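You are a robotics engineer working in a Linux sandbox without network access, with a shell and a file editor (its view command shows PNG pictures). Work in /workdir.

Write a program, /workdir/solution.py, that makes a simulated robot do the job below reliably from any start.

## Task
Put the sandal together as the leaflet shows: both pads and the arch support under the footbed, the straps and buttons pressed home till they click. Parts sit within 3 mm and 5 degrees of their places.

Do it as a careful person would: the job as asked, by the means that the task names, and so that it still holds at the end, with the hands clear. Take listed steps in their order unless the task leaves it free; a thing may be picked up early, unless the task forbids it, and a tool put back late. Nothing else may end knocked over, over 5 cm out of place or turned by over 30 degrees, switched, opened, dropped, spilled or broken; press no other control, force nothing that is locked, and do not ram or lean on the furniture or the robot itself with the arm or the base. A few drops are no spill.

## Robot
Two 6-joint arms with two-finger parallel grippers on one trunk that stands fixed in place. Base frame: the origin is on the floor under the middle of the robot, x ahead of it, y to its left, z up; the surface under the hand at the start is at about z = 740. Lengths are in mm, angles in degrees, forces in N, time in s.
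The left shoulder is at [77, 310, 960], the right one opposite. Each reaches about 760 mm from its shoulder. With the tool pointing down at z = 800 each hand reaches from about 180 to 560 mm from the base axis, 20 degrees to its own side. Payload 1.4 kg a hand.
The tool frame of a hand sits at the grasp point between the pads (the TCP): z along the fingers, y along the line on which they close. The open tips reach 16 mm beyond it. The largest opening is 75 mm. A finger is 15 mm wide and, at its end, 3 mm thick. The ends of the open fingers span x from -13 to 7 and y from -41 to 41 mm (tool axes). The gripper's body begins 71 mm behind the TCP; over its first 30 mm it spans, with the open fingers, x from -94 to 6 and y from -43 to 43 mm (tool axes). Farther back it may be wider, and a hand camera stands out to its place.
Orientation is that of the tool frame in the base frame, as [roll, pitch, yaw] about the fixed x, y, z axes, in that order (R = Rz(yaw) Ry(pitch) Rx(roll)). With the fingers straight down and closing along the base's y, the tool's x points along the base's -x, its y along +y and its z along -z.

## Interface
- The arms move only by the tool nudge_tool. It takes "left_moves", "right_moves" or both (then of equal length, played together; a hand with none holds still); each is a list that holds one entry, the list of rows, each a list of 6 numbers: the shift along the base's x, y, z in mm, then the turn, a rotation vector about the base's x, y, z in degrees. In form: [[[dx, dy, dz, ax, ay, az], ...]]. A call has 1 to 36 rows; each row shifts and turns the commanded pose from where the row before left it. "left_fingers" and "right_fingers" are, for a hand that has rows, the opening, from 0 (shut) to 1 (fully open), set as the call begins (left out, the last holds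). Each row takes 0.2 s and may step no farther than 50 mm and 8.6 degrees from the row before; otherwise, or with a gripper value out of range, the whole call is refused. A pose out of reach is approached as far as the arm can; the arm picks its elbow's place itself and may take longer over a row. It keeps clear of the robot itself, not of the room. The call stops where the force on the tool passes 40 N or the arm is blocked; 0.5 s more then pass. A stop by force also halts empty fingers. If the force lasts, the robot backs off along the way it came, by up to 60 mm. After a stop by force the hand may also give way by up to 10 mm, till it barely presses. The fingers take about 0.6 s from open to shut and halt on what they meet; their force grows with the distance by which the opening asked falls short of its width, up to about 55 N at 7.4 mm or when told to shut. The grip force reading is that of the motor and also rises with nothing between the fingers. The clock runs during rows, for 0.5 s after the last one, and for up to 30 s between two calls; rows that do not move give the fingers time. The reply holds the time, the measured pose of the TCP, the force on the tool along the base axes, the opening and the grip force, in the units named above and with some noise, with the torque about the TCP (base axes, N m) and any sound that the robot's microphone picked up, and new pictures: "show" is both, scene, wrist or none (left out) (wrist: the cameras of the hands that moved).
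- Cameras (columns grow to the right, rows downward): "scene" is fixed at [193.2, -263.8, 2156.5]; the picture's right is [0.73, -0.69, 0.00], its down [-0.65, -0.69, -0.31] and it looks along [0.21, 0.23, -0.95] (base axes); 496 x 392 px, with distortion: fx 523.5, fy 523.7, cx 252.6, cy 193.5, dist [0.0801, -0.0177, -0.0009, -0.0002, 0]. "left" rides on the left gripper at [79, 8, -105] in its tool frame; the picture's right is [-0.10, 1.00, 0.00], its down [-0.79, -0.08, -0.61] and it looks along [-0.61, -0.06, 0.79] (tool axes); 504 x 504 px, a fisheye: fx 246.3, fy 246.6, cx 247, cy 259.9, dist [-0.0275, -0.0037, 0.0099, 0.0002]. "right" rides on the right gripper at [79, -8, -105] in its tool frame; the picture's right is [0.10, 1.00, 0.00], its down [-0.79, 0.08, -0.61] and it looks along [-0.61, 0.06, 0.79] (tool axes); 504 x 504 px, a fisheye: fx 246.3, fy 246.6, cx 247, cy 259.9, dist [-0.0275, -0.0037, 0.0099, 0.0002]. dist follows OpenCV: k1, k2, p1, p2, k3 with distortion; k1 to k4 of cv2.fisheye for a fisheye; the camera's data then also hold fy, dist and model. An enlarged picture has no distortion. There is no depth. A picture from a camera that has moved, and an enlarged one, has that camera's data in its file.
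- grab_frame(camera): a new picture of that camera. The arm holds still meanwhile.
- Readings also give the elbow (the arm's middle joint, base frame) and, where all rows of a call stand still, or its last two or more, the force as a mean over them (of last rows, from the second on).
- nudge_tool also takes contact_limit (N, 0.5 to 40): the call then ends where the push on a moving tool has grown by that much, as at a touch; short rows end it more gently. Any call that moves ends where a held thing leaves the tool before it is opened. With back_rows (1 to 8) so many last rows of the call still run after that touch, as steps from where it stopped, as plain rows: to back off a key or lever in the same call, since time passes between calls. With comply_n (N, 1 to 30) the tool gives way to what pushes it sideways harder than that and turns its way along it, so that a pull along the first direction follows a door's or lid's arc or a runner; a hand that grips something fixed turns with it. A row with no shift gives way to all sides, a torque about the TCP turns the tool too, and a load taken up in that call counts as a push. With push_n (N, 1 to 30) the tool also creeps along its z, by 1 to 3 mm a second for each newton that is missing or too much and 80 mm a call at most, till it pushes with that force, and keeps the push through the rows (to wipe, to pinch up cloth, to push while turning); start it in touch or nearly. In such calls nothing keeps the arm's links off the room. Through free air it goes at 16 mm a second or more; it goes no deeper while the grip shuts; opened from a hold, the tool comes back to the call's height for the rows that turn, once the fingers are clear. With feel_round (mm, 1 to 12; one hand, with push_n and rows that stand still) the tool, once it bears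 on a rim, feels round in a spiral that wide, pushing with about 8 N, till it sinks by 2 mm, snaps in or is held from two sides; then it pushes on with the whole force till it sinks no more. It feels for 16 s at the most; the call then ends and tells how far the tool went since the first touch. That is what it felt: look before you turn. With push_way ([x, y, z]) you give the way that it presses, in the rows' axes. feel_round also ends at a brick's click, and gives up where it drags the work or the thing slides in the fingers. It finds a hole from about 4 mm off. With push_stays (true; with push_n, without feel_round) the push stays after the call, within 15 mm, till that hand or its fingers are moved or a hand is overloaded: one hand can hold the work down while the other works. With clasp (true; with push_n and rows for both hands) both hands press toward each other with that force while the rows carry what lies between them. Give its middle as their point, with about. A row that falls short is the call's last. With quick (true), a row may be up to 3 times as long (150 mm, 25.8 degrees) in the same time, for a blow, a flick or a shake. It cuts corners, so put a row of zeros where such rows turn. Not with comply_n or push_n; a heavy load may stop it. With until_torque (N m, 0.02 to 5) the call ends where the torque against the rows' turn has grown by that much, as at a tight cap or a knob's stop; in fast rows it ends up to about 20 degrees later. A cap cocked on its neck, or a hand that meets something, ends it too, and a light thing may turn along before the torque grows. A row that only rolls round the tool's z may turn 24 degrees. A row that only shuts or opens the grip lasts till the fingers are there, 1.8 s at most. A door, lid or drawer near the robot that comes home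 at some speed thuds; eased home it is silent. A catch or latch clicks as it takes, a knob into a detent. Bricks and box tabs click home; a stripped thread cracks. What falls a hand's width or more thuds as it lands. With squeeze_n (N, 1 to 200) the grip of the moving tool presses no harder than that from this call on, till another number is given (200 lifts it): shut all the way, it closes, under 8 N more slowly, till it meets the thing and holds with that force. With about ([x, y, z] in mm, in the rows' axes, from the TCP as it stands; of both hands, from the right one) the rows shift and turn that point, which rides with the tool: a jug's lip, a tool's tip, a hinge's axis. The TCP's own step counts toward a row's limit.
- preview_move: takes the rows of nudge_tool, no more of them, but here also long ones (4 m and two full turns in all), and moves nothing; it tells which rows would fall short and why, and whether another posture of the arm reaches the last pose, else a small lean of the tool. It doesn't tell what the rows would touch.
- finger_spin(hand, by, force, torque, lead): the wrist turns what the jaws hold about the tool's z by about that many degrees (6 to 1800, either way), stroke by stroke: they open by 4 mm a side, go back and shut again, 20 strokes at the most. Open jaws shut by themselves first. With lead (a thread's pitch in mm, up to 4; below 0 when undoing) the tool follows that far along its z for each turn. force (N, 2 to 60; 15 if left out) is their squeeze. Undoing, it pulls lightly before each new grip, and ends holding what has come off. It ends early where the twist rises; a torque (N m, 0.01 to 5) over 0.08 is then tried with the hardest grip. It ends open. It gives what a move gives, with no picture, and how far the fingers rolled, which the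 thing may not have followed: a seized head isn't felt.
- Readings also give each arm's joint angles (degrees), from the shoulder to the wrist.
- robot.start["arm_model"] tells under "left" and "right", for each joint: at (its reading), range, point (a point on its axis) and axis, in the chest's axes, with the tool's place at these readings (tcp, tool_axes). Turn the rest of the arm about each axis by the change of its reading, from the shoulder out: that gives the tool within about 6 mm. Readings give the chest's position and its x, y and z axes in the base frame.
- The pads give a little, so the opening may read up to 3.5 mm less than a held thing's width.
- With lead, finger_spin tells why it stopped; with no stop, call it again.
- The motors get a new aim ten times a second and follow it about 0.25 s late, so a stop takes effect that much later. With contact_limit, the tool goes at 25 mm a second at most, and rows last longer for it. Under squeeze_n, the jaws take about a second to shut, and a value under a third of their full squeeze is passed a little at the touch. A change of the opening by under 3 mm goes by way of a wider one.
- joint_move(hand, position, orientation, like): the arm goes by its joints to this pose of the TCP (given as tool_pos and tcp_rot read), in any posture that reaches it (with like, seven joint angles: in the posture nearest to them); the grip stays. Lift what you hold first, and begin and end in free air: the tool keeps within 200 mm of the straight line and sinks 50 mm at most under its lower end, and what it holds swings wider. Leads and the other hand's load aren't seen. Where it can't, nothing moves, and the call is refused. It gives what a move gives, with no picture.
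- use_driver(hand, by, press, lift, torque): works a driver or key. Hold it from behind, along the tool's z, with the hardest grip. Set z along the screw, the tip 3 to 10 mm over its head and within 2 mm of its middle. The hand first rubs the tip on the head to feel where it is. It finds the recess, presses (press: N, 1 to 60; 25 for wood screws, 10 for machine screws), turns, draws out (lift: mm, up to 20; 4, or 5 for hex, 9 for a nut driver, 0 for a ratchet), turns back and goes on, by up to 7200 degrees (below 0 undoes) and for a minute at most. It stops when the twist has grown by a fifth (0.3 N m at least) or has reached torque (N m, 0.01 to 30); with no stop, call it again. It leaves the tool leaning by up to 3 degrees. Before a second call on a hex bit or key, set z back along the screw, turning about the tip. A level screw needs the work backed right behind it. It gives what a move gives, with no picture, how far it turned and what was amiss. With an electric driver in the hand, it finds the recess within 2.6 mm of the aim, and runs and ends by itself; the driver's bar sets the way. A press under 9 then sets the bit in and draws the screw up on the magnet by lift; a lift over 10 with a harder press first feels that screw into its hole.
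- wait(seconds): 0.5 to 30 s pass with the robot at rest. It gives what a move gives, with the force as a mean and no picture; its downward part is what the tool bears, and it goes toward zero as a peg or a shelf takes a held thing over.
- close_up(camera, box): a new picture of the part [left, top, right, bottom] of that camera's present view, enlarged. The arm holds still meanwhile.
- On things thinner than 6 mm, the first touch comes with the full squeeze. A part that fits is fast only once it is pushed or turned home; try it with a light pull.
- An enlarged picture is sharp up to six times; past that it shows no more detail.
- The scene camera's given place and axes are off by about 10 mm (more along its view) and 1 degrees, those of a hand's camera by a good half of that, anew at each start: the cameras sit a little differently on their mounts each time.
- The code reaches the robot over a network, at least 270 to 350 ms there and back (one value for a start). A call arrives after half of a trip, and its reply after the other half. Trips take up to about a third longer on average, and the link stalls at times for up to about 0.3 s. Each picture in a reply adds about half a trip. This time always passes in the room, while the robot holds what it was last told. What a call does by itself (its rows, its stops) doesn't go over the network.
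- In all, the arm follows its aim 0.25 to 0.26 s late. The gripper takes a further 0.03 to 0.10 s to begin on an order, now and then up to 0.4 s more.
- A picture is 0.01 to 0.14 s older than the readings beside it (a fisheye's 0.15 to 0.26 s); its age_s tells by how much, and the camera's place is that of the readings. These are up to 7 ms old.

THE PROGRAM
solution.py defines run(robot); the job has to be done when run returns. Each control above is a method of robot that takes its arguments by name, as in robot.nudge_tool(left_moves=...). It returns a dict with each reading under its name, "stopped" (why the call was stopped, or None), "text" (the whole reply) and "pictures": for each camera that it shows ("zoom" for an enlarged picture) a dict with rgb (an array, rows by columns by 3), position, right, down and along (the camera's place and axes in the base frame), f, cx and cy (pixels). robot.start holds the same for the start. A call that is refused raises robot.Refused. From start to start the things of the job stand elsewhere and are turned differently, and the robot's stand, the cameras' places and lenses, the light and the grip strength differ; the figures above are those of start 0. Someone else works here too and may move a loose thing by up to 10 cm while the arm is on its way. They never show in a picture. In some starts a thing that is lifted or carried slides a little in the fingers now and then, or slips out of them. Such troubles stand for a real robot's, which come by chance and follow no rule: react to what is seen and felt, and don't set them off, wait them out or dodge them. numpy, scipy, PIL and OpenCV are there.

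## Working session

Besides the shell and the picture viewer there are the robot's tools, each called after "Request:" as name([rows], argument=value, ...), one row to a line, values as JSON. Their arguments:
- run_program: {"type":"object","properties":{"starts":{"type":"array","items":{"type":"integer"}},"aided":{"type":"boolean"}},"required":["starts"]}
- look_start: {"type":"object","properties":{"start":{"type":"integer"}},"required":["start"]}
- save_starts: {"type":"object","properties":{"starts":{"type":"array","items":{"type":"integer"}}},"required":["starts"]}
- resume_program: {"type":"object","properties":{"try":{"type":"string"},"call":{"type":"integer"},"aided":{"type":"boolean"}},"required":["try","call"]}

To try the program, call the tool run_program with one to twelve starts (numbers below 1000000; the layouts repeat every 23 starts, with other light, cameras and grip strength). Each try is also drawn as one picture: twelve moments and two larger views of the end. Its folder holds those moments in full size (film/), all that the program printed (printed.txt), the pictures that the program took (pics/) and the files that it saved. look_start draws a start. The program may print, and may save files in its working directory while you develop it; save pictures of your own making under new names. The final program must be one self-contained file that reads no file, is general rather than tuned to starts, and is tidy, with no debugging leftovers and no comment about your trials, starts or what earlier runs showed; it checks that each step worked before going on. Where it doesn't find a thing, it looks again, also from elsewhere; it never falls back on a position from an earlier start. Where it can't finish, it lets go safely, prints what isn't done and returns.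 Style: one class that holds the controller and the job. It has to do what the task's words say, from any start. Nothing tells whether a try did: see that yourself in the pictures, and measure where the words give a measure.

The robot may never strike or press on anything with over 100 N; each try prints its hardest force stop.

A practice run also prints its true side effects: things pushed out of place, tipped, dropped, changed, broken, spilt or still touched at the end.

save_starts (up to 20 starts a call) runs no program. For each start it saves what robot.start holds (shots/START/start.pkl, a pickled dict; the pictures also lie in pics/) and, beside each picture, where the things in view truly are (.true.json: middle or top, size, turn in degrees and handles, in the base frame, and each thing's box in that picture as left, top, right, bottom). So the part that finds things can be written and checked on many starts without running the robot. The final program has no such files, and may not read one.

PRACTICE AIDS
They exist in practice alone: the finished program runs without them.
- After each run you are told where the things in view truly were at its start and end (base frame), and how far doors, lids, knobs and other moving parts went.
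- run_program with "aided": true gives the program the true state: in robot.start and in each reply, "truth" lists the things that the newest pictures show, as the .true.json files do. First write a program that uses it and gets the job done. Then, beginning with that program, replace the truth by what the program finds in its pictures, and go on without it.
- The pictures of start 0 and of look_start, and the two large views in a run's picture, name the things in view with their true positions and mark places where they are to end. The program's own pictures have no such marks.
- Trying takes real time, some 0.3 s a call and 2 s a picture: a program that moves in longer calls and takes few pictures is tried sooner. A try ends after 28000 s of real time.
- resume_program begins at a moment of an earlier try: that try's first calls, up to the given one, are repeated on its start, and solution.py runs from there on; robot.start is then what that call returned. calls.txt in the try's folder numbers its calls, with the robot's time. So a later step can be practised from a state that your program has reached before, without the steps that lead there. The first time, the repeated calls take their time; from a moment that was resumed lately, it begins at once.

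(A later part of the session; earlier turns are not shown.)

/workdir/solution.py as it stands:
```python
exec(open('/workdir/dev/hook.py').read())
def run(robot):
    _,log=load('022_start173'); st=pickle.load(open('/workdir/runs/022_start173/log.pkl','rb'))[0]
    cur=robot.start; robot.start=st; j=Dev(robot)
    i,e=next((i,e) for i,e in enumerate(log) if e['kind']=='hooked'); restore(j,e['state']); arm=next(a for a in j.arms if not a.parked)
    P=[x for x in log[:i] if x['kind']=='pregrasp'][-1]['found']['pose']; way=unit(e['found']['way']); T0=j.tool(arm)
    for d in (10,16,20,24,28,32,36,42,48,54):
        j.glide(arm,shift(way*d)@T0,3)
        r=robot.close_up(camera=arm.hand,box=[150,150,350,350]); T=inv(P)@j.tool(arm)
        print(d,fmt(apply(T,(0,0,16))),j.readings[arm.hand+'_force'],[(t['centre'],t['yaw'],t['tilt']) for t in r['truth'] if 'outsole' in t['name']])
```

View /workdir/pics/a.png

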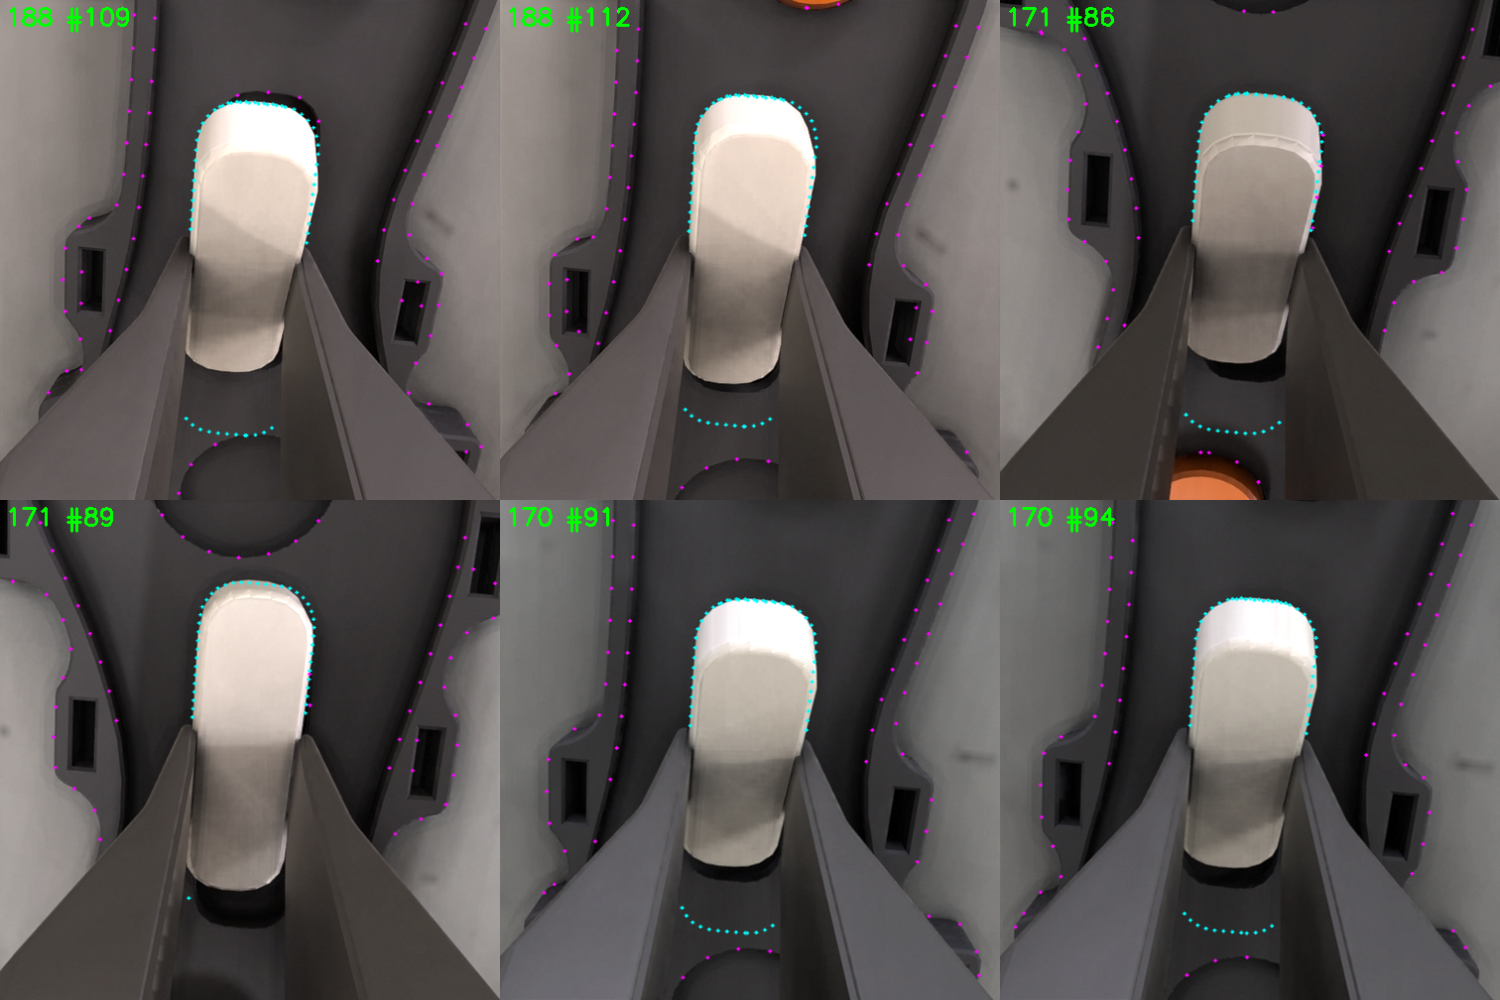

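```bash
cd /workdir && cp dev/sol_main.py solution.py && wc -l src/*.py && cat dev/sol_main.py && cat src/10_geom.py src/20_solid.py
```

```text
  145 src/10_geom.py
  176 src/20_solid.py
  184 src/30_parts.py
  123 src/40_arm.py
  174 src/50_vision.py
   50 src/60_room.py
  879 src/70_job.py
 1731 total
exec(open('/workdir/dev/hook.py').read())
def run(robot):
    j=Dev(robot)
    try: j.run()
    finally: j.dump()
from types import SimpleNamespace as Record

import cv2
import numpy as np
from scipy.interpolate import CubicSpline
from scipy.linalg import block_diag
from scipy.optimize import least_squares
from scipy.spatial import cKDTree
from scipy.spatial.transform import Rotation

# ---------------------------------------------------------------- rigid motions (mm, degrees)

X, Y, Z = np.eye(3)
HANDS = ("left", "right")
TABLE = 740.0


def unit(v):
    v = np.asarray(v, float)
    return v / (np.linalg.norm(v, axis=-1, keepdims=True) + 1e-12)


def norm(v):
    return float(np.linalg.norm(v))


def shift(vector):
    """The 4x4 shift by a vector. This and the next helpers also take stacks."""
    vector = np.asarray(vector, float)
    T = np.tile(np.eye(4), vector.shape[:-1] + (1, 1))
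    T[..., :3, 3] = vector
    return T


def turn(vector):
    """The 4x4 turn about the origin by a rotation vector."""
    vector = np.asarray(vector, float)
    T = shift(vector * 0)
    T[..., :3, :3] = Rotation.from_rotvec(vector.reshape(-1, 3), degrees=True).as_matrix().reshape(vector.shape + (3,))
    return T


def about(axis, degrees):
    return turn(np.multiply.outer(degrees, axis))


def inv(T):
    out = shift(-np.einsum("...ji,...j->...i", T[..., :3, :3], T[..., :3, 3]))
    out[..., :3, :3] = np.swapaxes(T[..., :3, :3], -1, -2)
    return out


def apply(T, points):
    points = np.asarray(points, float)
    return points @ np.swapaxes(T[..., :3, :3], -1, -2) + (T[..., None, :3, 3] if points.ndim > 1 else T[..., :3, 3])


def moved(T, step):
    """T shifted by step[:3] and turned about its own origin by step[3:], in the outer axes."""
    step = np.asarray(step, float)
    out = turn(step[..., 3:]) @ T
    out[..., :3, 3] = T[..., :3, 3] + step[..., :3]
    return out


def gap(T, start):
    """The step that takes start to T."""
    R = (T @ inv(start))[..., :3, :3]
    turned = Rotation.from_matrix(R.reshape(-1, 3, 3)).as_rotvec(degrees=True).reshape(R.shape[:-1])
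    return np.concatenate([T[..., :3, 3] - start[..., :3, 3], turned], -1)


def frame(origin, x, y, z):
    T = shift(origin)
    T[:3, :3] = Rotation.from_matrix(np.array([x, y, z], float).T).as_matrix()
    return T


def raised(T, height):
    return shift(np.multiply.outer(height, Z)) @ T


def angle(a, b):
    return float(np.degrees(np.arccos(np.clip(unit(a) @ unit(b), -1, 1))))


def heading(v):
    return float(np.degrees(np.arctan2(v[1], v[0])))


def swing(a, b):
    """The shortest turn that takes direction a to direction b."""
    return turn(unit(np.cross(a, b)) * angle(a, b))


def down(yaw=0.0, lean=0.0):
    """A tool that points down, its camera looking toward yaw, its tips leaning that way by lean."""
    return turn(Z * yaw) @ turn(Y * (180 - lean))


# ---------------------------------------------------------------- cameras

def project(cam, points):
    """Pixels of points that are given in the camera's axes."""
    x, y, z = np.atleast_2d(points).T
    k = cam.get("dist")
    if cam.get("model") == "fisheye":
        r = np.hypot(x, y) + 1e-9
        t = np.arctan2(r, z)
        s = t * np.polyval([k[3], k[2], k[1], k[0], 1], t * t) / r
        x, y = x * s, y * s
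    else:
        z = np.maximum(z, 1e-3)
        x, y = x / z, y / z
        if k is not None:
            r2 = np.minimum(x * x + y * y, 2.0)
            s = np.polyval([k[4], k[1], k[0], 1], r2)
            x, y = (x * s + 2 * k[2] * x * y + k[3] * (r2 + 2 * x * x),
                    y * s + 2 * k[3] * x * y + k[2] * (r2 + 2 * y * y))
    return np.c_[cam["f"] * x + cam["cx"], cam.get("fy", cam["f"]) * y + cam["cy"]]


def rays(cam, pixels):
    """Directions, in the camera's axes, in which it sees these pixels."""
    pixels = np.atleast_2d(np.asarray(pixels, float))
    flat = (pixels - [cam["cx"], cam["cy"]]) / cam["f"]
    for _ in range(8):
        out = np.c_[flat, np.ones(len(flat))]
        if cam.get("model") == "fisheye":
            t = np.linalg.norm(flat, axis=1)
            out = np.c_[unit(flat) * np.sin(t)[:, None], np.cos(t)]
        flat = flat + (pixels - project(cam, out)) / cam["f"]
    return unit(out)


def camera_pose(cam):
    return frame(cam["position"], cam["right"], cam["down"], cam["along"])


def sample(image, pixels):
    """Interpolated values of an image at an (n, m, 2) array of pixels."""
    return cv2.remap(image, pixels.astype(np.float32), None, cv2.INTER_LINEAR,
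                     borderMode=cv2.BORDER_REPLICATE)


# ---------------------------------------------------------------- solids and their outlines

def loft(rings, caps=(True, True), sign=1, crease=None, recess=False):
    """A skin through rings of equally many points, as vertices, triangles and edges.

    sign tells whether the skin shows more (1) or less (-1) of the part's tint than what lies
    beyond its edges, 2 that it differs in brightness either way, and 0 that it only hides things.
    A recess begins at its rim and is seen from inside. The edges of ring number crease count
    even where they are no silhouette.
    """
    rings = np.asarray(rings, float)
    r, n = rings.shape[:2]
    V = rings.reshape(-1, 3)
    at = np.arange(r * n).reshape(r, n)
    after = np.roll(at, -1, 1)
    quads = np.stack([at[:-1], after[:-1], after[1:], at[1:]], -1)
    normal = unit(np.cross(V[quads[..., 2]] - V[quads[..., 0]], V[quads[..., 3]] - V[quads[..., 1]]))
    middle = V[quads].mean(2)
    ends = [unit(np.cross(V[at[k]], V[after[k]]).sum(0)) for k in (0, -1)]
    along = np.sign(ends[0] @ (rings[1].mean(0) - rings[0].mean(0))) or 1.0
    side = -along if recess else along
    first = np.tile(-ends[0] * along, (1, n, 1))
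    last = np.tile(ends[1] * side, (1, n, 1))
    normals = np.concatenate([first, normal * side, last])
    inward = [rings[k] + np.cross(ends[k], V[after[k]] - rings[k]) * s for k, s in ((0, 1 - 2 * recess), (-1, 1))]
    middles = np.concatenate([inward[0][None], middle, inward[1][None]])

    def pairs(faces):
        return np.concatenate([np.stack([faces[:-1], faces[1:]], 2).reshape(-1, 2, 3),
                               np.stack([np.roll(faces[1:-1], 1, 1), faces[1:-1]], 2).reshape(-1, 2, 3)])

    edges = np.concatenate([np.stack([at, after], -1).reshape(-1, 2), np.stack([at[:-1], at[1:]], -1).reshape(-1, 2)])
    way = unit(V[edges[:, 1]] - V[edges[:, 0]])[:, None]
    into = pairs(middles) - V[edges[:, :1]]
    into = unit(into - way * (into * way).sum(-1, keepdims=True))
    quads = quads.reshape(-1, 4)
    triangles = [quads[:, :3], quads[:, [0, 2, 3]]]
    i = np.arange(n // 2)
    for k, cap in zip((0, -1), caps):
        if cap and not recess:
            triangles += [at[k][np.c_[i, i + 1, n - 1 - i]], at[k][np.c_[i + 1, n - 2 - i, n - 1 - i]]]
    creased = np.zeros(len(edges), bool)
    if crease is not None:
        creased[at[crease]] = True
    signs = np.full(len(edges), sign)
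    if recess:
        signs[(r - 1) * n:] = 0
    return Record(V=V, triangles=np.concatenate(triangles), edges=edges, normals=pairs(normals), into=into,
                  crease=creased, sign=signs)


def joined(shapes):
    first = np.cumsum([0] + [len(shape.V) for shape in shapes])
    return Record(**{key: np.concatenate([getattr(shape, key) + k if key in ("triangles", "edges") else getattr(shape, key)
                                          for shape, k in zip(shapes, first)]) for key in vars(shapes[0])})


def solid(tint, *lofts):
    """Lofts joined to a shape of one tint, which weighs the logarithms of red, green and blue."""
    shape = joined(lofts)
    shape.tint = np.tile(np.float32(tint), (len(shape.edges), 1))
    return shape


def placed(T, shape):
    R = T[:3, :3].T
    return Record(**{**vars(shape), "V": apply(T, shape.V), "normals": shape.normals @ R, "into": shape.into @ R})


def prism(outline, levels, **options):
    """A loft of a counter-clockwise outline, drawn in by inset at each (z, inset) of levels."""
    ahead = unit(np.roll(outline, -1, 0) - outline)
    both = ahead + np.roll(ahead, 1, 0)
    inward = both[:, ::-1] * [-1, 1] / (both * ahead).sum(1, keepdims=True)
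    return loft([np.c_[outline + inward * inset, np.full(len(outline), z)] for z, inset in levels], **options)


def circle(radius, centre=(0, 0), n=32):
    a = np.arange(n) * 2 * np.pi / n
    return np.c_[np.cos(a), np.sin(a)] * radius + centre


def oblong(length, width, radius=0.0, centre=(0, 0)):
    corners = np.array([(1, 1), (-1, 1), (-1, -1), (1, -1)]) * (np.array([length, width]) / 2 - radius)
    a = np.radians(np.arange(4)[:, None] * 90 + np.linspace(0, 90, 6 if radius else 1))
    return (corners[:, None] + radius * np.stack([np.cos(a), np.sin(a)], -1)).reshape(-1, 2) + centre


def smooth(points, pieces):
    """A closed spline through points."""
    points = np.vstack([points, points[:1]])
    s = np.r_[0, np.cumsum(np.linalg.norm(np.diff(points, axis=0), axis=1) ** 0.5)]
    at = np.interp(np.arange((len(s) - 1) * pieces) / pieces, np.arange(len(s)), s)
    return CubicSpline(s, points, bc_type="periodic")(at)


def skin(shape, spacing=1.3):
    """Points spread evenly over a shape, in random order."""
    chance = np.random.default_rng(0)
    corners = shape.V[shape.triangles]
    area = np.linalg.norm(np.cross(corners[:, 1] - corners[:, 0], corners[:, 2] - corners[:, 0]), axis=1) / 2
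    picked = chance.choice(len(area), min(int(area.sum() / spacing ** 2), 30000), p=area / area.sum())
    return np.einsum("nk,nkj->nj", chance.dirichlet([1, 1, 1], len(picked)), corners[picked])


def hidden(points, triangles, margin=0.8):
    """Which points lie behind one of the triangles; all is given in a camera's axes."""
    out = np.zeros(len(points), bool)
    triangles = triangles[(triangles[..., 2] > 5).all(1)]
    flat = triangles[..., :2] / triangles[..., 2:]
    p = points[:, :2] / np.maximum(points[:, 2:], 1)
    low, high = flat.min(1), flat.max(1)
    i, j = np.nonzero((p[:, :1] >= low[:, 0]) & (p[:, :1] <= high[:, 0]) & (p[:, 1:] >= low[:, 1]) & (p[:, 1:] <= high[:, 1]))
    d = flat[j] - p[i, None]
    w = d[:, [1, 2, 0], 0] * d[:, [2, 0, 1], 1] - d[:, [1, 2, 0], 1] * d[:, [2, 0, 1], 0]
    w = w / (w.sum(1, keepdims=True) + 1e-15)
    nearness = (w / triangles[j, :, 2]).sum(1)
    out[i[(w > 0).all(1) & (nearness * (points[i, 2] - margin) > 1)]] = True
    return out


def contour(shape, T, view, count=260):
    """Points on the visible edges of a shape whose pose is T in the axes of the view's camera."""
    a, b = shape.V[shape.edges[:, 0]], shape.V[shape.edges[:, 1]]
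    front = (shape.normals * (inv(T)[:3, 3] - a)[:, None]).sum(-1) > 0
    e = np.flatnonzero(((front[:, 0] != front[:, 1]) | (shape.crease & front.all(1))) & (shape.sign != 0))
    size = np.array(view.cam["rgb"].shape[1::-1])
    ends = [np.clip(project(view.cam, apply(T, p[e])), 0, size) for p in (a, b)]
    run = np.r_[0, np.cumsum(np.linalg.norm(ends[0] - ends[1], axis=1))]
    s = np.arange(0.7, run[-1], max(1.5, run[-1] / count))
    k = np.searchsorted(run, s) - 1
    t, e = ((s - run[k]) / (run[k + 1] - run[k]))[:, None], e[k]
    P = a[e] + t * (b[e] - a[e])
    seen = apply(T, P)
    u = project(view.cam, seen)
    along = unit(project(view.cam, apply(T, P + 0.1 * unit(b[e] - a[e]))) - u)
    inside = project(view.cam, apply(T, P + 0.1 * shape.into[e, 1 - front[e, 0]])) - u
    n = along[:, ::-1] * [1, -1]
    n *= -np.sign((n * inside).sum(1, keepdims=True))
    keep = (u > 3).all(1) & (u < size - 4).all(1) & (seen[:, 2] > 10)
    if keep.any():
        beside = rays(view.cam, u + n * view.cam["f"] * 0.25 / np.maximum(seen[:, 2:], 10))
        keep &= ~hidden(beside * np.linalg.norm(seen, axis=1, keepdims=True), apply(T, shape.V)[shape.triangles])
        for other in view.blockers:
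            keep &= ~hidden(seen, other, 0.3)
        if view.mask is not None:
            col, row = np.clip(u, 0, size - 1).astype(int).T
            keep &= view.mask[row, col] == 0
    return Record(P=P[keep], u=u[keep], n=n[keep], sign=shape.sign[e][keep], tint=shape.tint[e][keep])


def find_edges(view, outline, reach):
    """How far out along each normal the picture has the edge, and how clear that is (0 to 1)."""
    s = np.arange(-reach - 3, reach + 3.1, 0.5)
    along = outline.n[:, ::-1] * [1, -1]
    line = outline.u[:, None] + outline.n[:, None] * s[:, None]
    rgb = np.mean([sample(view.rgb, line + along[:, None] * d) for d in (-1, 0, 1)], 0)
    change = np.log((rgb[:, 4:-8] + 6) / (rgb[:, 8:-4] + 6))
    fall, sign = (change * outline.tint[:, None]).sum(-1), outline.sign[:, None]
    fall = np.where(sign == 2, np.abs(change.mean(-1)), fall * sign)
    fall = np.minimum(fall, 0.35 + 0.3 * fall)
    best = np.argmax(fall * (1 - 0.6 * (s[6:-6] / (reach + 0.5)) ** 2), 1)
    rows = np.arange(len(best))[:, None]
    near = rgb[rows, best[:, None] + np.arange(13)]
    mix = (near * (near[:, 1:4].mean(1) - near[:, 9:12].mean(1))[:, None]).sum(-1)
    slope = np.maximum(mix[:, 2:-4] - mix[:, 4:-2], 0)
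    slope = np.maximum(slope - 0.4 * slope.max(1, keepdims=True), 1e-9)
    offset = s[best + 6] + (slope * np.arange(-1.5, 1.6, 0.5)).sum(1) / slope.sum(1)
    return offset, np.clip((fall[rows[:, 0], best] - 0.03) / 0.15, 0, 1)


def make_view(cam, pose, blockers=(), mask=None):
    """A picture with its camera's pose, and what hides things in it (triangles or a mask)."""
    return Record(cam=cam, pose=pose, rgb=cam["rgb"], blockers=list(blockers), mask=mask)
```

```bash
cd /workdir && cat src/30_parts.py src/40_arm.py
```

```text
# ---------------------------------------------------------------- the parts and what stands about them

# A part's origin lies in the middle of its underside. The outsole's x axis points to the toe.
SOLE_EDGE = smooth([
    (-131.9, 0.6), (-130.5, -10.1), (-125.8, -20.3), (-116.6, -29.6), (-103.9, -35.0), (-89.0, -37.7),
    (-71.6, -38.5), (-51.9, -38.4), (-32.1, -39.1), (-22.2, -40.8), (-17.9, -45.3), (-16.2, -49.8),
    (-13.0, -52.0), (3.6, -51.9), (7.2, -50.2), (12.3, -47.4), (19.6, -48.1), (24.9, -51.2), (27.8, -56.5),
    (30.7, -58.2), (47.2, -58.4), (50.6, -56.9), (54.1, -52.6), (61.6, -50.3), (67.8, -50.5), (71.6, -52.9),
    (75.2, -54.4), (92.4, -54.3), (94.7, -52.0), (95.6, -40.9), (100.1, -34.9), (111.3, -26.0), (122.5, -14.2),
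    (129.1, -2.5), (131.1, 8.0), (129.7, 18.0), (123.8, 28.6), (112.2, 38.5), (100.9, 44.9), (96.5, 49.1),
    (94.8, 55.4), (91.8, 58.0), (75.5, 57.9), (71.8, 56.3), (67.4, 52.2), (60.1, 51.0), (54.1, 51.9),
    (50.2, 55.2), (46.6, 56.1), (29.9, 55.9), (27.3, 52.3), (27.0, 43.5), (22.7, 37.2), (16.5, 34.2),
    (11.1, 33.5), (7.0, 35.2), (3.2, 36.4), (-13.6, 36.4), (-16.1, 34.4), (-18.5, 29.9), (-23.0, 26.6),
    (-29.0, 25.7), (-41.2, 28.4), (-56.1, 31.7), (-71.0, 34.8), (-85.7, 36.3), (-99.2, 35.5), (-110.3, 32.9),
    (-119.6, 27.4), (-126.5, 19.5), (-130.5, 10.5)], 2)
CAVITY_EDGE = smooth([
    (-127.3, 0.6), (-126.1, -9.2), (-121.0, -19.4), (-110.0, -28.2), (-91.4, -33.0), (-71.6, -34.2),
    (-51.8, -34.1), (-32.1, -34.9), (-17.3, -36.2), (-0.1, -39.4), (17.2, -43.1), (34.5, -46.2), (51.7, -47.1),
    (69.0, -44.2), (86.5, -37.6), (103.6, -26.6), (118.4, -12.1), (126.9, 8.0), (119.7, 26.5), (104.6, 37.9),
    (87.4, 44.5), (70.0, 46.7), (52.6, 45.5), (35.5, 39.0), (17.9, 29.8), (0.4, 23.4), (-16.7, 20.4),
    (-31.5, 21.7), (-51.3, 26.2), (-71.0, 30.3), (-90.7, 31.9), (-108.9, 28.6), (-119.6, 21.3), (-125.5, 11.5)], 3)
HEEL_POCKET, BALL_POCKET, ARCH_POCKET = (-89.4, 0.1), (57.2, 0.1), (-16.6, -7.9)
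TOE_SLOTS, MIDDLE_SLOTS, INSTEP_SLOTS = (83.1, 1.7, 100), (39.2, -1.1, 102), (-4.7, -7.7, 76)  # x, y, span
POCKET_FLOOR, SLOT_FLOOR, CAVITY_FLOOR, RIM = 5.5, 9.0, 11.0, 19.0
BOARD_TOP, SOCKET_TOP = TABLE + 9, TABLE + 20
BRIGHT, YELLOWISH, REDDISH, BLUISH = (1 / 3, 1 / 3, 1 / 3), (0.5, 0.5, -1), (1, -0.6, -0.4), (-1, 0, 1)
WARM, GREENISH, WHITISH = (1, 0, -1), (-0.75, 1.5, -0.75), (0, 0, 1)
LEEWAY = 10.0  # by which the fingers open wider than a part
PAD_MIDDLE = np.array([1.0, 0, 10])
LEANS = np.arange(-37.5, 38, 7.5)
ALL_ROUND = np.arange(-180, 180, 7.5)


def grips(place, leans, width, seating=0.0, sides=(0,), depth=0.0, skews=(0, 0), rise=0.0):
    """Grips that close along the y axis of the frame place and come down its z axis, leaning.

    width is the part's there, and seating the cost of seating the part so held. The hand may come
    askew, turned about z and x by up to skews; the part then comes round as the fingers shut.
    Tilted about x, the hand stays higher by rise for each degree.
    """
    yaws, tilts = (np.unique(np.linspace(-limit, limit, 7)) for limit in skews)
    slants = [(raised(about(Z, yaw) @ about(X, tilt), rise * abs(tilt)), (yaw / 8) ** 2 + (tilt / (0.4 * skews[1] + 1)) ** 2) for yaw in yaws for tilt in tilts]
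    tools = [(about(Z, side) @ about(Y, 180 - lean) @ shift(depth * Z - PAD_MIDDLE), lean) for side in sides for lean in leans]
    return [Record(pose=place @ tool, width=width, seating=seating + (lean / 20) ** 2,
                   ways=[(place @ slant @ tool, cost + 4 * (cost > 1e-6)) for slant, cost in slants]) for tool, lean in tools]


def ways_to_grip(points, holds):
    """How a hand may come to each of the holds, centred on the part's points between its fingers and clear of all others."""
    tree, out = cKDTree(points), []
    for k, hold in enumerate(holds):
        for T, cost in hold.ways:
            x, y, z = apply(inv(T), points).T
            y = y[(z < 17) & (x < 9.5) & (x > 0.86 * z - 18) & (np.abs(y) < hold.width / 2 + 22)]
            T, opening = T @ shift(Y * (y.max() + y.min()) / 2), min(np.ptp(y) + LEEWAY, FULL_OPENING)
            hand = np.vstack([apply(T @ shift(-Z * back), HAND + OPENS * opening) for back in (0, 6, 15)])
            if opening - np.ptp(y) > 5.5 and tree.query(hand, distance_upper_bound=5)[0].min() > 2.5:
                out.append((k, T, opening, cost + (LEEWAY - opening + np.ptp(y)) ** 2 / 4))
    return out


def hooks(right, left, height):
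    """Poses of shut fingers from which they can draw a sole sideways, to its right or left, and those directions.

    The tips stand level with the sole's centre of mass, at these values of y.
    """
    options = [(shift((7, y, height)) @ down(side * 90 + yaw, lean) @ about(Z, roll) @ shift(-16 * Z), -side * Y)
               for side, y in ((1, right), (-1, left)) for yaw in range(-30, 31, 15) for lean in (15, 25, 35, 44) for roll in (-90, 0, 90)]
    return Record(poses=np.array([T for T, _ in options]), ways=np.array([way for _, way in options]))


def make_part(name, colour, shape, folds=1, holds=(), seat=(0, 0, 0), entry=0.0, rests=(0,), bulk=None, **more):
    """folds tells the symmetry about z, entry how far the part sinks into its seat on the outsole,
    and rests by which turns about y it may lie. Its top is what shows of it when it is seated."""
    points = skin(bulk or shape)
    middle = (points.min(0) + points.max(0)) / 2
    lying = [shift(np.r_[-apply(T, middle)[:2], -apply(T, shape.V)[:, 2].min()]) @ T for T in about(Y, np.array(rests, float))]
    sunk = max(min(entry, RIM - seat[2]), 0)
    top = Record(**{**vars(shape), "V": np.maximum(shape.V, [-np.inf, -np.inf, sunk]),
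                    "sign": shape.sign * (shape.V[shape.edges, 2].max(1) >= sunk)})
    part = Record(name=name, colour=colour, shape=shape, top=top, skin=points, middle=middle, rests=np.array(lying),
                  radius=np.linalg.norm(points - middle, axis=1).max(), folds=about(Z, np.arange(folds) * 360 / folds),
                  seat=shift(seat), entry=entry, pose=None, seated=False, missed=[], **{"clicks": False, "hooks": None, "tolerance": 1.0, "covers": (), **more})
    if holds:
        numbers, poses, openings, costs = map(np.array, zip(*ways_to_grip(points, holds)))
        used, numbers = np.unique(numbers, return_inverse=True)
        part.grips, part.widths, part.seating = (np.array([getattr(holds[k], key) for k in used]) for key in ("pose", "width", "seating"))
        part.ways = Record(grip=numbers, poses=poses, openings=openings, costs=costs)
    return part


def make_outsole():
    lofts = [prism(SOLE_EDGE, [(0, 0), (RIM - 1.8, 0), (RIM, 1.8)], caps=(False, False), sign=-1),
             prism(CAVITY_EDGE, [(RIM, -1.8), (RIM - 1.8, 0), (CAVITY_FLOOR, 0)], recess=True, crease=1)]
    for edge in circle(17.6, HEEL_POCKET), circle(21.6, BALL_POCKET), oblong(67.2, 23.4, 8.1, ARCH_POCKET):
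        lofts.append(prism(edge, [(CAVITY_FLOOR, 0), (POCKET_FLOOR, 0)], recess=True, crease=0))
    for x, y, span in TOE_SLOTS, MIDDLE_SLOTS, INSTEP_SLOTS:
        lofts += [prism(oblong(14.8, 4.9, 0, (x, y + side * span / 2)), [(RIM, -1.7), (RIM - 1.7, 0), (SLOT_FLOOR, 0)],
                        recess=True, crease=1) for side in (-1, 1)]
    waist = [hold for x in (-33, -40) for hold in grips(shift((x, -6, 11)) @ about(Z, -6), LEANS, 66, 0, (0, 180), skews=(6, 6))]
    return make_part("outsole", "black", solid(BRIGHT, *lofts), 1, waist, hooks=hooks(-22, 7, CAVITY_FLOOR + 2.5),
                     bulk=joined([prism(SOLE_EDGE, [(0, 0), (CAVITY_FLOOR, 0)]), *lofts[:2]]))


def make_pad(name, colour, tint, radius, pocket):
    shape = solid(tint, prism(circle(radius), [(0, 1), (1, 0), (12.5, 0), (14, 1.5)]))
    return make_part(name, colour, shape, 24, grips(shift(Z * 12.5), LEANS, 2 * radius), (*pocket, POCKET_FLOOR),
                     CAVITY_FLOOR - POCKET_FLOOR, tolerance=0.6)


def make_arch():
    shape = solid(WHITISH, prism(oblong(66, 22, 7.5), [(14, 1.5), (12.5, 0), (1, 0), (0, 1)], crease=1))
    holds = grips(shift(Z * 13), LEANS, 22, skews=(27, 18)) + grips(shift(Z * 12.5) @ about(Z, 90), LEANS, 66, 6)
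    return make_part("arch support", "white", shape, 2, holds, (*ARCH_POCKET, POCKET_FLOOR), CAVITY_FLOOR - POCKET_FLOOR, tolerance=0.6)


def make_footbed():
    shape = solid(WARM, prism(CAVITY_EDGE, [(0, 1.8), (1, 0.8), (16.4, 0.8), (18, 2.4)]))
    waist = grips(shift((-24, -7.4, 14)) @ about(Z, -4.8), LEANS, 54.2, 0, (0, 180), skews=(27, 9))
    return make_part("footbed", "tan", shape, 1, waist, (0, 0, CAVITY_FLOOR), RIM - CAVITY_FLOOR, hooks=hooks(54, -68, 7),
                     covers=("heel pad", "arch support", "ball pad"))


def make_strap(name, colour, tint, slots, height, stud):
    """A band on two tabs, whose centre line is a superellipse that reaches this height."""
    half = slots[2] / 2
    a = np.linspace(0, np.pi / 2, 300)
    line = np.vstack([(half, 10), np.c_[half * np.cos(a) ** 0.685, 15 + (height - 15) * np.sin(a) ** 0.685]])
    run = np.r_[0, np.cumsum(np.linalg.norm(np.diff(line, axis=0), axis=1))]
    line = np.column_stack([np.interp(np.linspace(0, run[-1], 13), run, column) for column in line.T])
    line = np.vstack([line, line[-2::-1] * [-1, 1]])
    normal = unit(np.gradient(line, axis=0))[:, ::-1] * [1, -1]
    normal[[0, -1]] = (1, 0), (-1, 0)
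    outer = line + normal * 2.5
    inner = line - normal * (2.5 + 3.5 * np.maximum(0, 1 - np.abs(line[:, :1]) / 25))
    rings = [[(x, *p) for x, p in ((10, o), (11, o - n), (11, i + n), (10, i), (-10, i), (-11, i + n), (-11, o - n), (-10, o))]
             for o, i, n in zip(outer, inner, normal)]
    lofts = [loft(rings)] + [prism(oblong(14, 4, 0, (0, y)), [(0, 1.2), (1.2, 0), (10, 0)], caps=(True, False))
                             for y in (-half, half)]
    shape = solid(tint, *lofts)
    if stud:
        post = prism(circle(2.7, n=12), [(height + 2.5, 0), (height + 7.8, 0), (height + 9, 1.2)])
        shape = joined([shape, solid(YELLOWISH, post)])
    holds = grips(shift(Z * (height - 1.7)) @ about(Z, 90), LEANS, 22, depth=5, skews=(27, 33))
    for k in 2, 4, 6, 8:
        across = np.r_[0, normal[k]]
        place = frame((0, *line[k]), np.cross(across, X), across, X)
        holds += grips(place, ALL_ROUND[::1 if k < 5 else 2], 5, np.inf, (0, 180))
    return make_part(name, colour, shape, 2, holds, (*slots[:2], SLOT_FLOOR), RIM - SLOT_FLOOR,
                     (0, 90) if stud else (0, 90, 180), clicks=True, covers=("footbed",), crown=height + 4.5)


def make_button(strap):
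    shape = solid(YELLOWISH, prism(circle(10), [(12, 9), (11.5, 5.5), (10.4, 2.3), (9.4, 0.9), (8.2, 0), (0, 0)], crease=4),
                  prism(circle(3.2, n=16), [(0, -1.1), (1.1, 0)], recess=True, crease=0, sign=2))
    holds = grips(shift(Z * 8), ALL_ROUND[np.abs(ALL_ROUND) < 50], 20, skews=(0, 27), rise=0.2) + grips(shift(Z * 8), ALL_ROUND[np.abs(ALL_ROUND) > 50], 20, np.inf)
    return make_part(f"button of the {strap.name}", "brass", shape, 24, holds, strap.seat[:3, 3] + Z * strap.crown,
                     4.5, (0, 90, 180), clicks=True, covers=(strap.name,))


def make_steps():
    """The parts that go into the outsole, in the order of the leaflet."""
    middle = make_strap("middle strap", "white", WHITISH, MIDDLE_SLOTS, 63.2, True)
    instep = make_strap("instep strap", "blue", BLUISH, INSTEP_SLOTS, 77.5, True)
    return [make_pad("heel pad", "orange", WARM, 17, HEEL_POCKET), make_arch(),
            make_pad("ball pad", "yellow", YELLOWISH, 21, BALL_POCKET), make_footbed(),
            make_strap("toe strap", "red", REDDISH, TOE_SLOTS, 50.1, False), middle, instep,
            make_button(middle), make_button(instep)]


def make_board():
    """The green top of a board."""
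    return make_part("board", "green", solid(GREENISH, prism(oblong(277.6, 277.6), [(0, 0), (0.05, 0)])), 4)


def make_leaflet():
    """An A3 sheet that leans back from its lower edge, along x."""
    sheet = loft([[(x + back, y, z) for x, y, z in ((0, -210, 0), (0, 210, 0), (135, 210, 265), (135, -210, 265))]
                  for back in (0, 1)])
    side = np.linspace((5, 200, 6), (75, 200, 143), 8)
    return make_part("leaflet", "white", solid(BRIGHT, sheet),
                     border=np.vstack([np.linspace(side[0] * [1, -1, 1], side[0], 40), side, side * [1, -1, 1]]))


# ---------------------------------------------------------------- the arms

# An arm has the joints: azimuth, shoulder, elbow, wrist pitch, wrist side and roll.
AXES = np.array([Z, Y, Y, Y, X, Z])
LINKS = np.array([(0, 0, 0), (20, 0, 0), (0, 0, 264), (0, 0, 252.2), (0, 0, 73.7), (0, 0, 0), (43.9, 0, 166.8)])
LOW = np.array([-120, -60, 23, -74.2, -70, -118])
HIGH = np.array([120, 118, 155, 101.8, 70, 118])
FRICTION = np.array([0.12, 0.36, 0.08, 0.55, 0.48, 0.6])  # how far a joint trails its command
RUN_UP = np.array([0.4, 1.0, 1.0, 1.2, 0.8, 0.8])

# An arm's errors, usual values and spreads: joint offsets, sag, pose of the base, place of the tool.
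USUAL_ERRORS = np.r_[0, 0, 0, 0, 0, 0, 0, 0.13, 0.02, 0.72, 1.47, 0.28, 0, 0, -1, 0, -0.85, 0, 0, 0.3, -1.9]
ERROR_SPREAD = np.r_[0.8, 0.8, 1.1, 1.5, 2, 2.5, 0.01, 0.1, 0.15, 0.25, 0.3, 0.3, 5, 4, 2.5, 0.3, 0.3, 0.2, 0.7, 0.7, 1]


def chain(q):
    """The frames of the six joints and of the tool, in the axes of the arm's base."""
    q = np.asarray(q, float)
    frames = [np.eye(4)]
    for k in range(6):
        frames.append(frames[-1] @ shift(LINKS[k]) @ about(AXES[k], q[..., k]))
    return np.stack(frames[1:] + [frames[-1] @ shift(LINKS[6])], -3)


def joints_at(T):
    """The joint angles for a tool pose in the axes of the arm's base; out of reach, the elbow is straight."""
    x, y, z = np.moveaxis(apply(T, -LINKS[6]), -1, 0)
    azimuth = np.arctan2(y, x)
    c, s = np.cos(azimuth)[..., None], np.sin(azimuth)[..., None]
    out, across = c * T[..., 0, :3] + s * T[..., 1, :3], c * T[..., 1, :3] - s * T[..., 0, :3]
    pitch = np.arctan2(out[..., 2], T[..., 2, 2]) % (2 * np.pi)
    upper, fore, wrist = LINKS[2:5, 2]
    r, z = np.hypot(x, y) - LINKS[1, 0] - wrist * np.sin(pitch), z - wrist * np.cos(pitch)
    elbow = np.arccos(np.clip((r * r + z * z - upper ** 2 - fore ** 2) / (2 * upper * fore), -1, 1))
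    shoulder = np.arctan2(r, z) - np.arctan2(fore * np.sin(elbow), upper + fore * np.cos(elbow))
    return np.degrees(np.stack([azimuth, shoulder, elbow, pitch - shoulder - elbow,
                                -np.arcsin(np.clip(across[..., 2], -1, 1)),
                                np.arctan2(across[..., 0], across[..., 1])], -1))


def strain(q):
    """A cost that grows toward the joints' limits and is infinite past them."""
    spare = np.minimum(q - LOW, HIGH - q)
    return np.where(spare.min(-1) > 1, np.maximum(0, 1 - spare / [15, 15, 28, 15, 15, 20]) ** 2 @ [6, 6, 10, 6, 6, 6], np.inf)


def deflection(q, errors):
    """How far the true joint angles lie from those read: a constant and a sag under the hand's weight."""
    frames = chain(q)
    lever = apply(frames[..., 6, :, :], (-30, 0, -110))[..., None, :] - frames[..., :6, :3, 3]
    axes = np.einsum("...kij,kj->...ki", frames[..., :6, :3, :3], AXES)
    return errors[..., :6] + errors[..., 6:12] * np.cross(lever, axes)[..., 2] / 100


def true_tool(base, q, errors):
    return moved(base, errors[..., 12:18]) @ chain(q + deflection(q, errors))[..., 6, :, :] @ shift(errors[..., 18:])


# ---------------------------------------------------------------- the hands (tool axes)

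# Sections of a finger: z, x toward the camera, x away from it, and y of the outer and inner face past the opening.
FINGER = np.array([(16, 2.7, -1.2, 2.7, 0), (14.15, 7.3, -3.7, 2.2, -0.3), (8, 7.6, -9.5, 3.25, -0.3),
                   (0, 7.6, -16.3, 4.6, -0.3), (-8, 7.5, -23.4, 6.1, 0.1), (-16, 8, -30.5, 7.75, 0.6),
                   (-26, 8, -41, 12, 1), (-38, 8.1, -52, 16.9, 1.4), (-50, 9.5, -66, 21.5, 2)])
CAMERA_AT = np.array([79.2, 7.9, -104.8])
FULL_OPENING = 75.0


def finger_rings(width):
    return np.array([[[(x, side * (width / 2 + y), z) for x, y in ((near, inner), (near, outer), (far, (inner + outer) / 2), (far, inner))]
                      for z, near, far, outer, inner in FINGER] for side in (1, -1)])


def finger_shape(width):
    shape = solid(BRIGHT, *(loft(rings, sign=-1) for rings in finger_rings(width)))
    x, _, z = shape.V[shape.edges].min(1).T
    shape.sign[(z < -45) | ((z < -20) & (x < -20))] = 0
    return shape


def box(low, high, spacing):
    """Points on the surface of a box."""
    axes = [np.linspace(a, b, max(2, round((b - a) / spacing) + 1)) for a, b in zip(low, high)]
    points = np.stack(np.meshgrid(*axes), -1).reshape(-1, 3)
    return points[((points == low) | (points == high)).any(1)]


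def ball(radius):
    """Points on a sphere."""
    return unit(box((-1, -1, -1), (1, 1, 1), 1)) * radius


def hand_pieces(width):
    """Convex clouds of points that cover a hand: finger tips and roots, body, motor and camera."""
    rings = finger_rings(width)
    foot = np.array([(x, width / 2 + y, z) for x in (-96, 9) for y in (0, 27) for z in (-54, -68)])
    lens = [(x, y, z) for x, z in ((72, -112), (87, -99), (105, -116), (90, -130)) for y in (-20, 0, 20)]
    return [*rings[:, :6].reshape(2, -1, 3), *rings[:, 5:].reshape(2, -1, 3), foot, foot * [1, -1, 1],
            box((-94, -45, -95), (8, 45, -62), 30), box((-76, -30, -170), (-12, 30, -95), 30), np.array(lens)]


def hand_points():
    """Points on a shut hand, and which way each goes as it opens."""
    rings = finger_rings(0)[0]
    between = [(rings[k] + rings[k + 1]) / 2 for k in range(2, 8)]
    flanks = [(rings[k, [0, 1]] + rings[k, [3, 2]]) / 2 for k in range(3, 9)]
    finger = np.vstack([*rings, *between, *flanks, box((-96, 0, -56), (9, 27, -54), 22)[::2]])
    body = np.vstack([box((-94, -45, -95), (8, 45, -62), 24), *hand_pieces(0)[-2:]])
    return np.vstack([finger, finger * [1, -1, 1], body]), np.repeat([Y, -Y, 0 * Y], [len(finger)] * 2 + [len(body)], 0) / 2


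def arm_balls(frames):
    """The middles of balls that cover an arm from the shoulder to the wrist."""
    shoulder, elbow, wrist, middle = (frames[..., k, None, :3, 3] for k in (1, 2, 3, 4))
    t = np.linspace(0, 1, 6)[:-1, None]
    return np.concatenate([shoulder + (elbow - shoulder) * t, elbow + (wrist - elbow) * t, wrist, middle], -2)


HAND, OPENS = hand_points()
ARM_RADIUS = 48
CHEST = np.array([(-100, -442, -150), (160, 442, -105)])  # the plate that bears the arms, from the chest's origin
```

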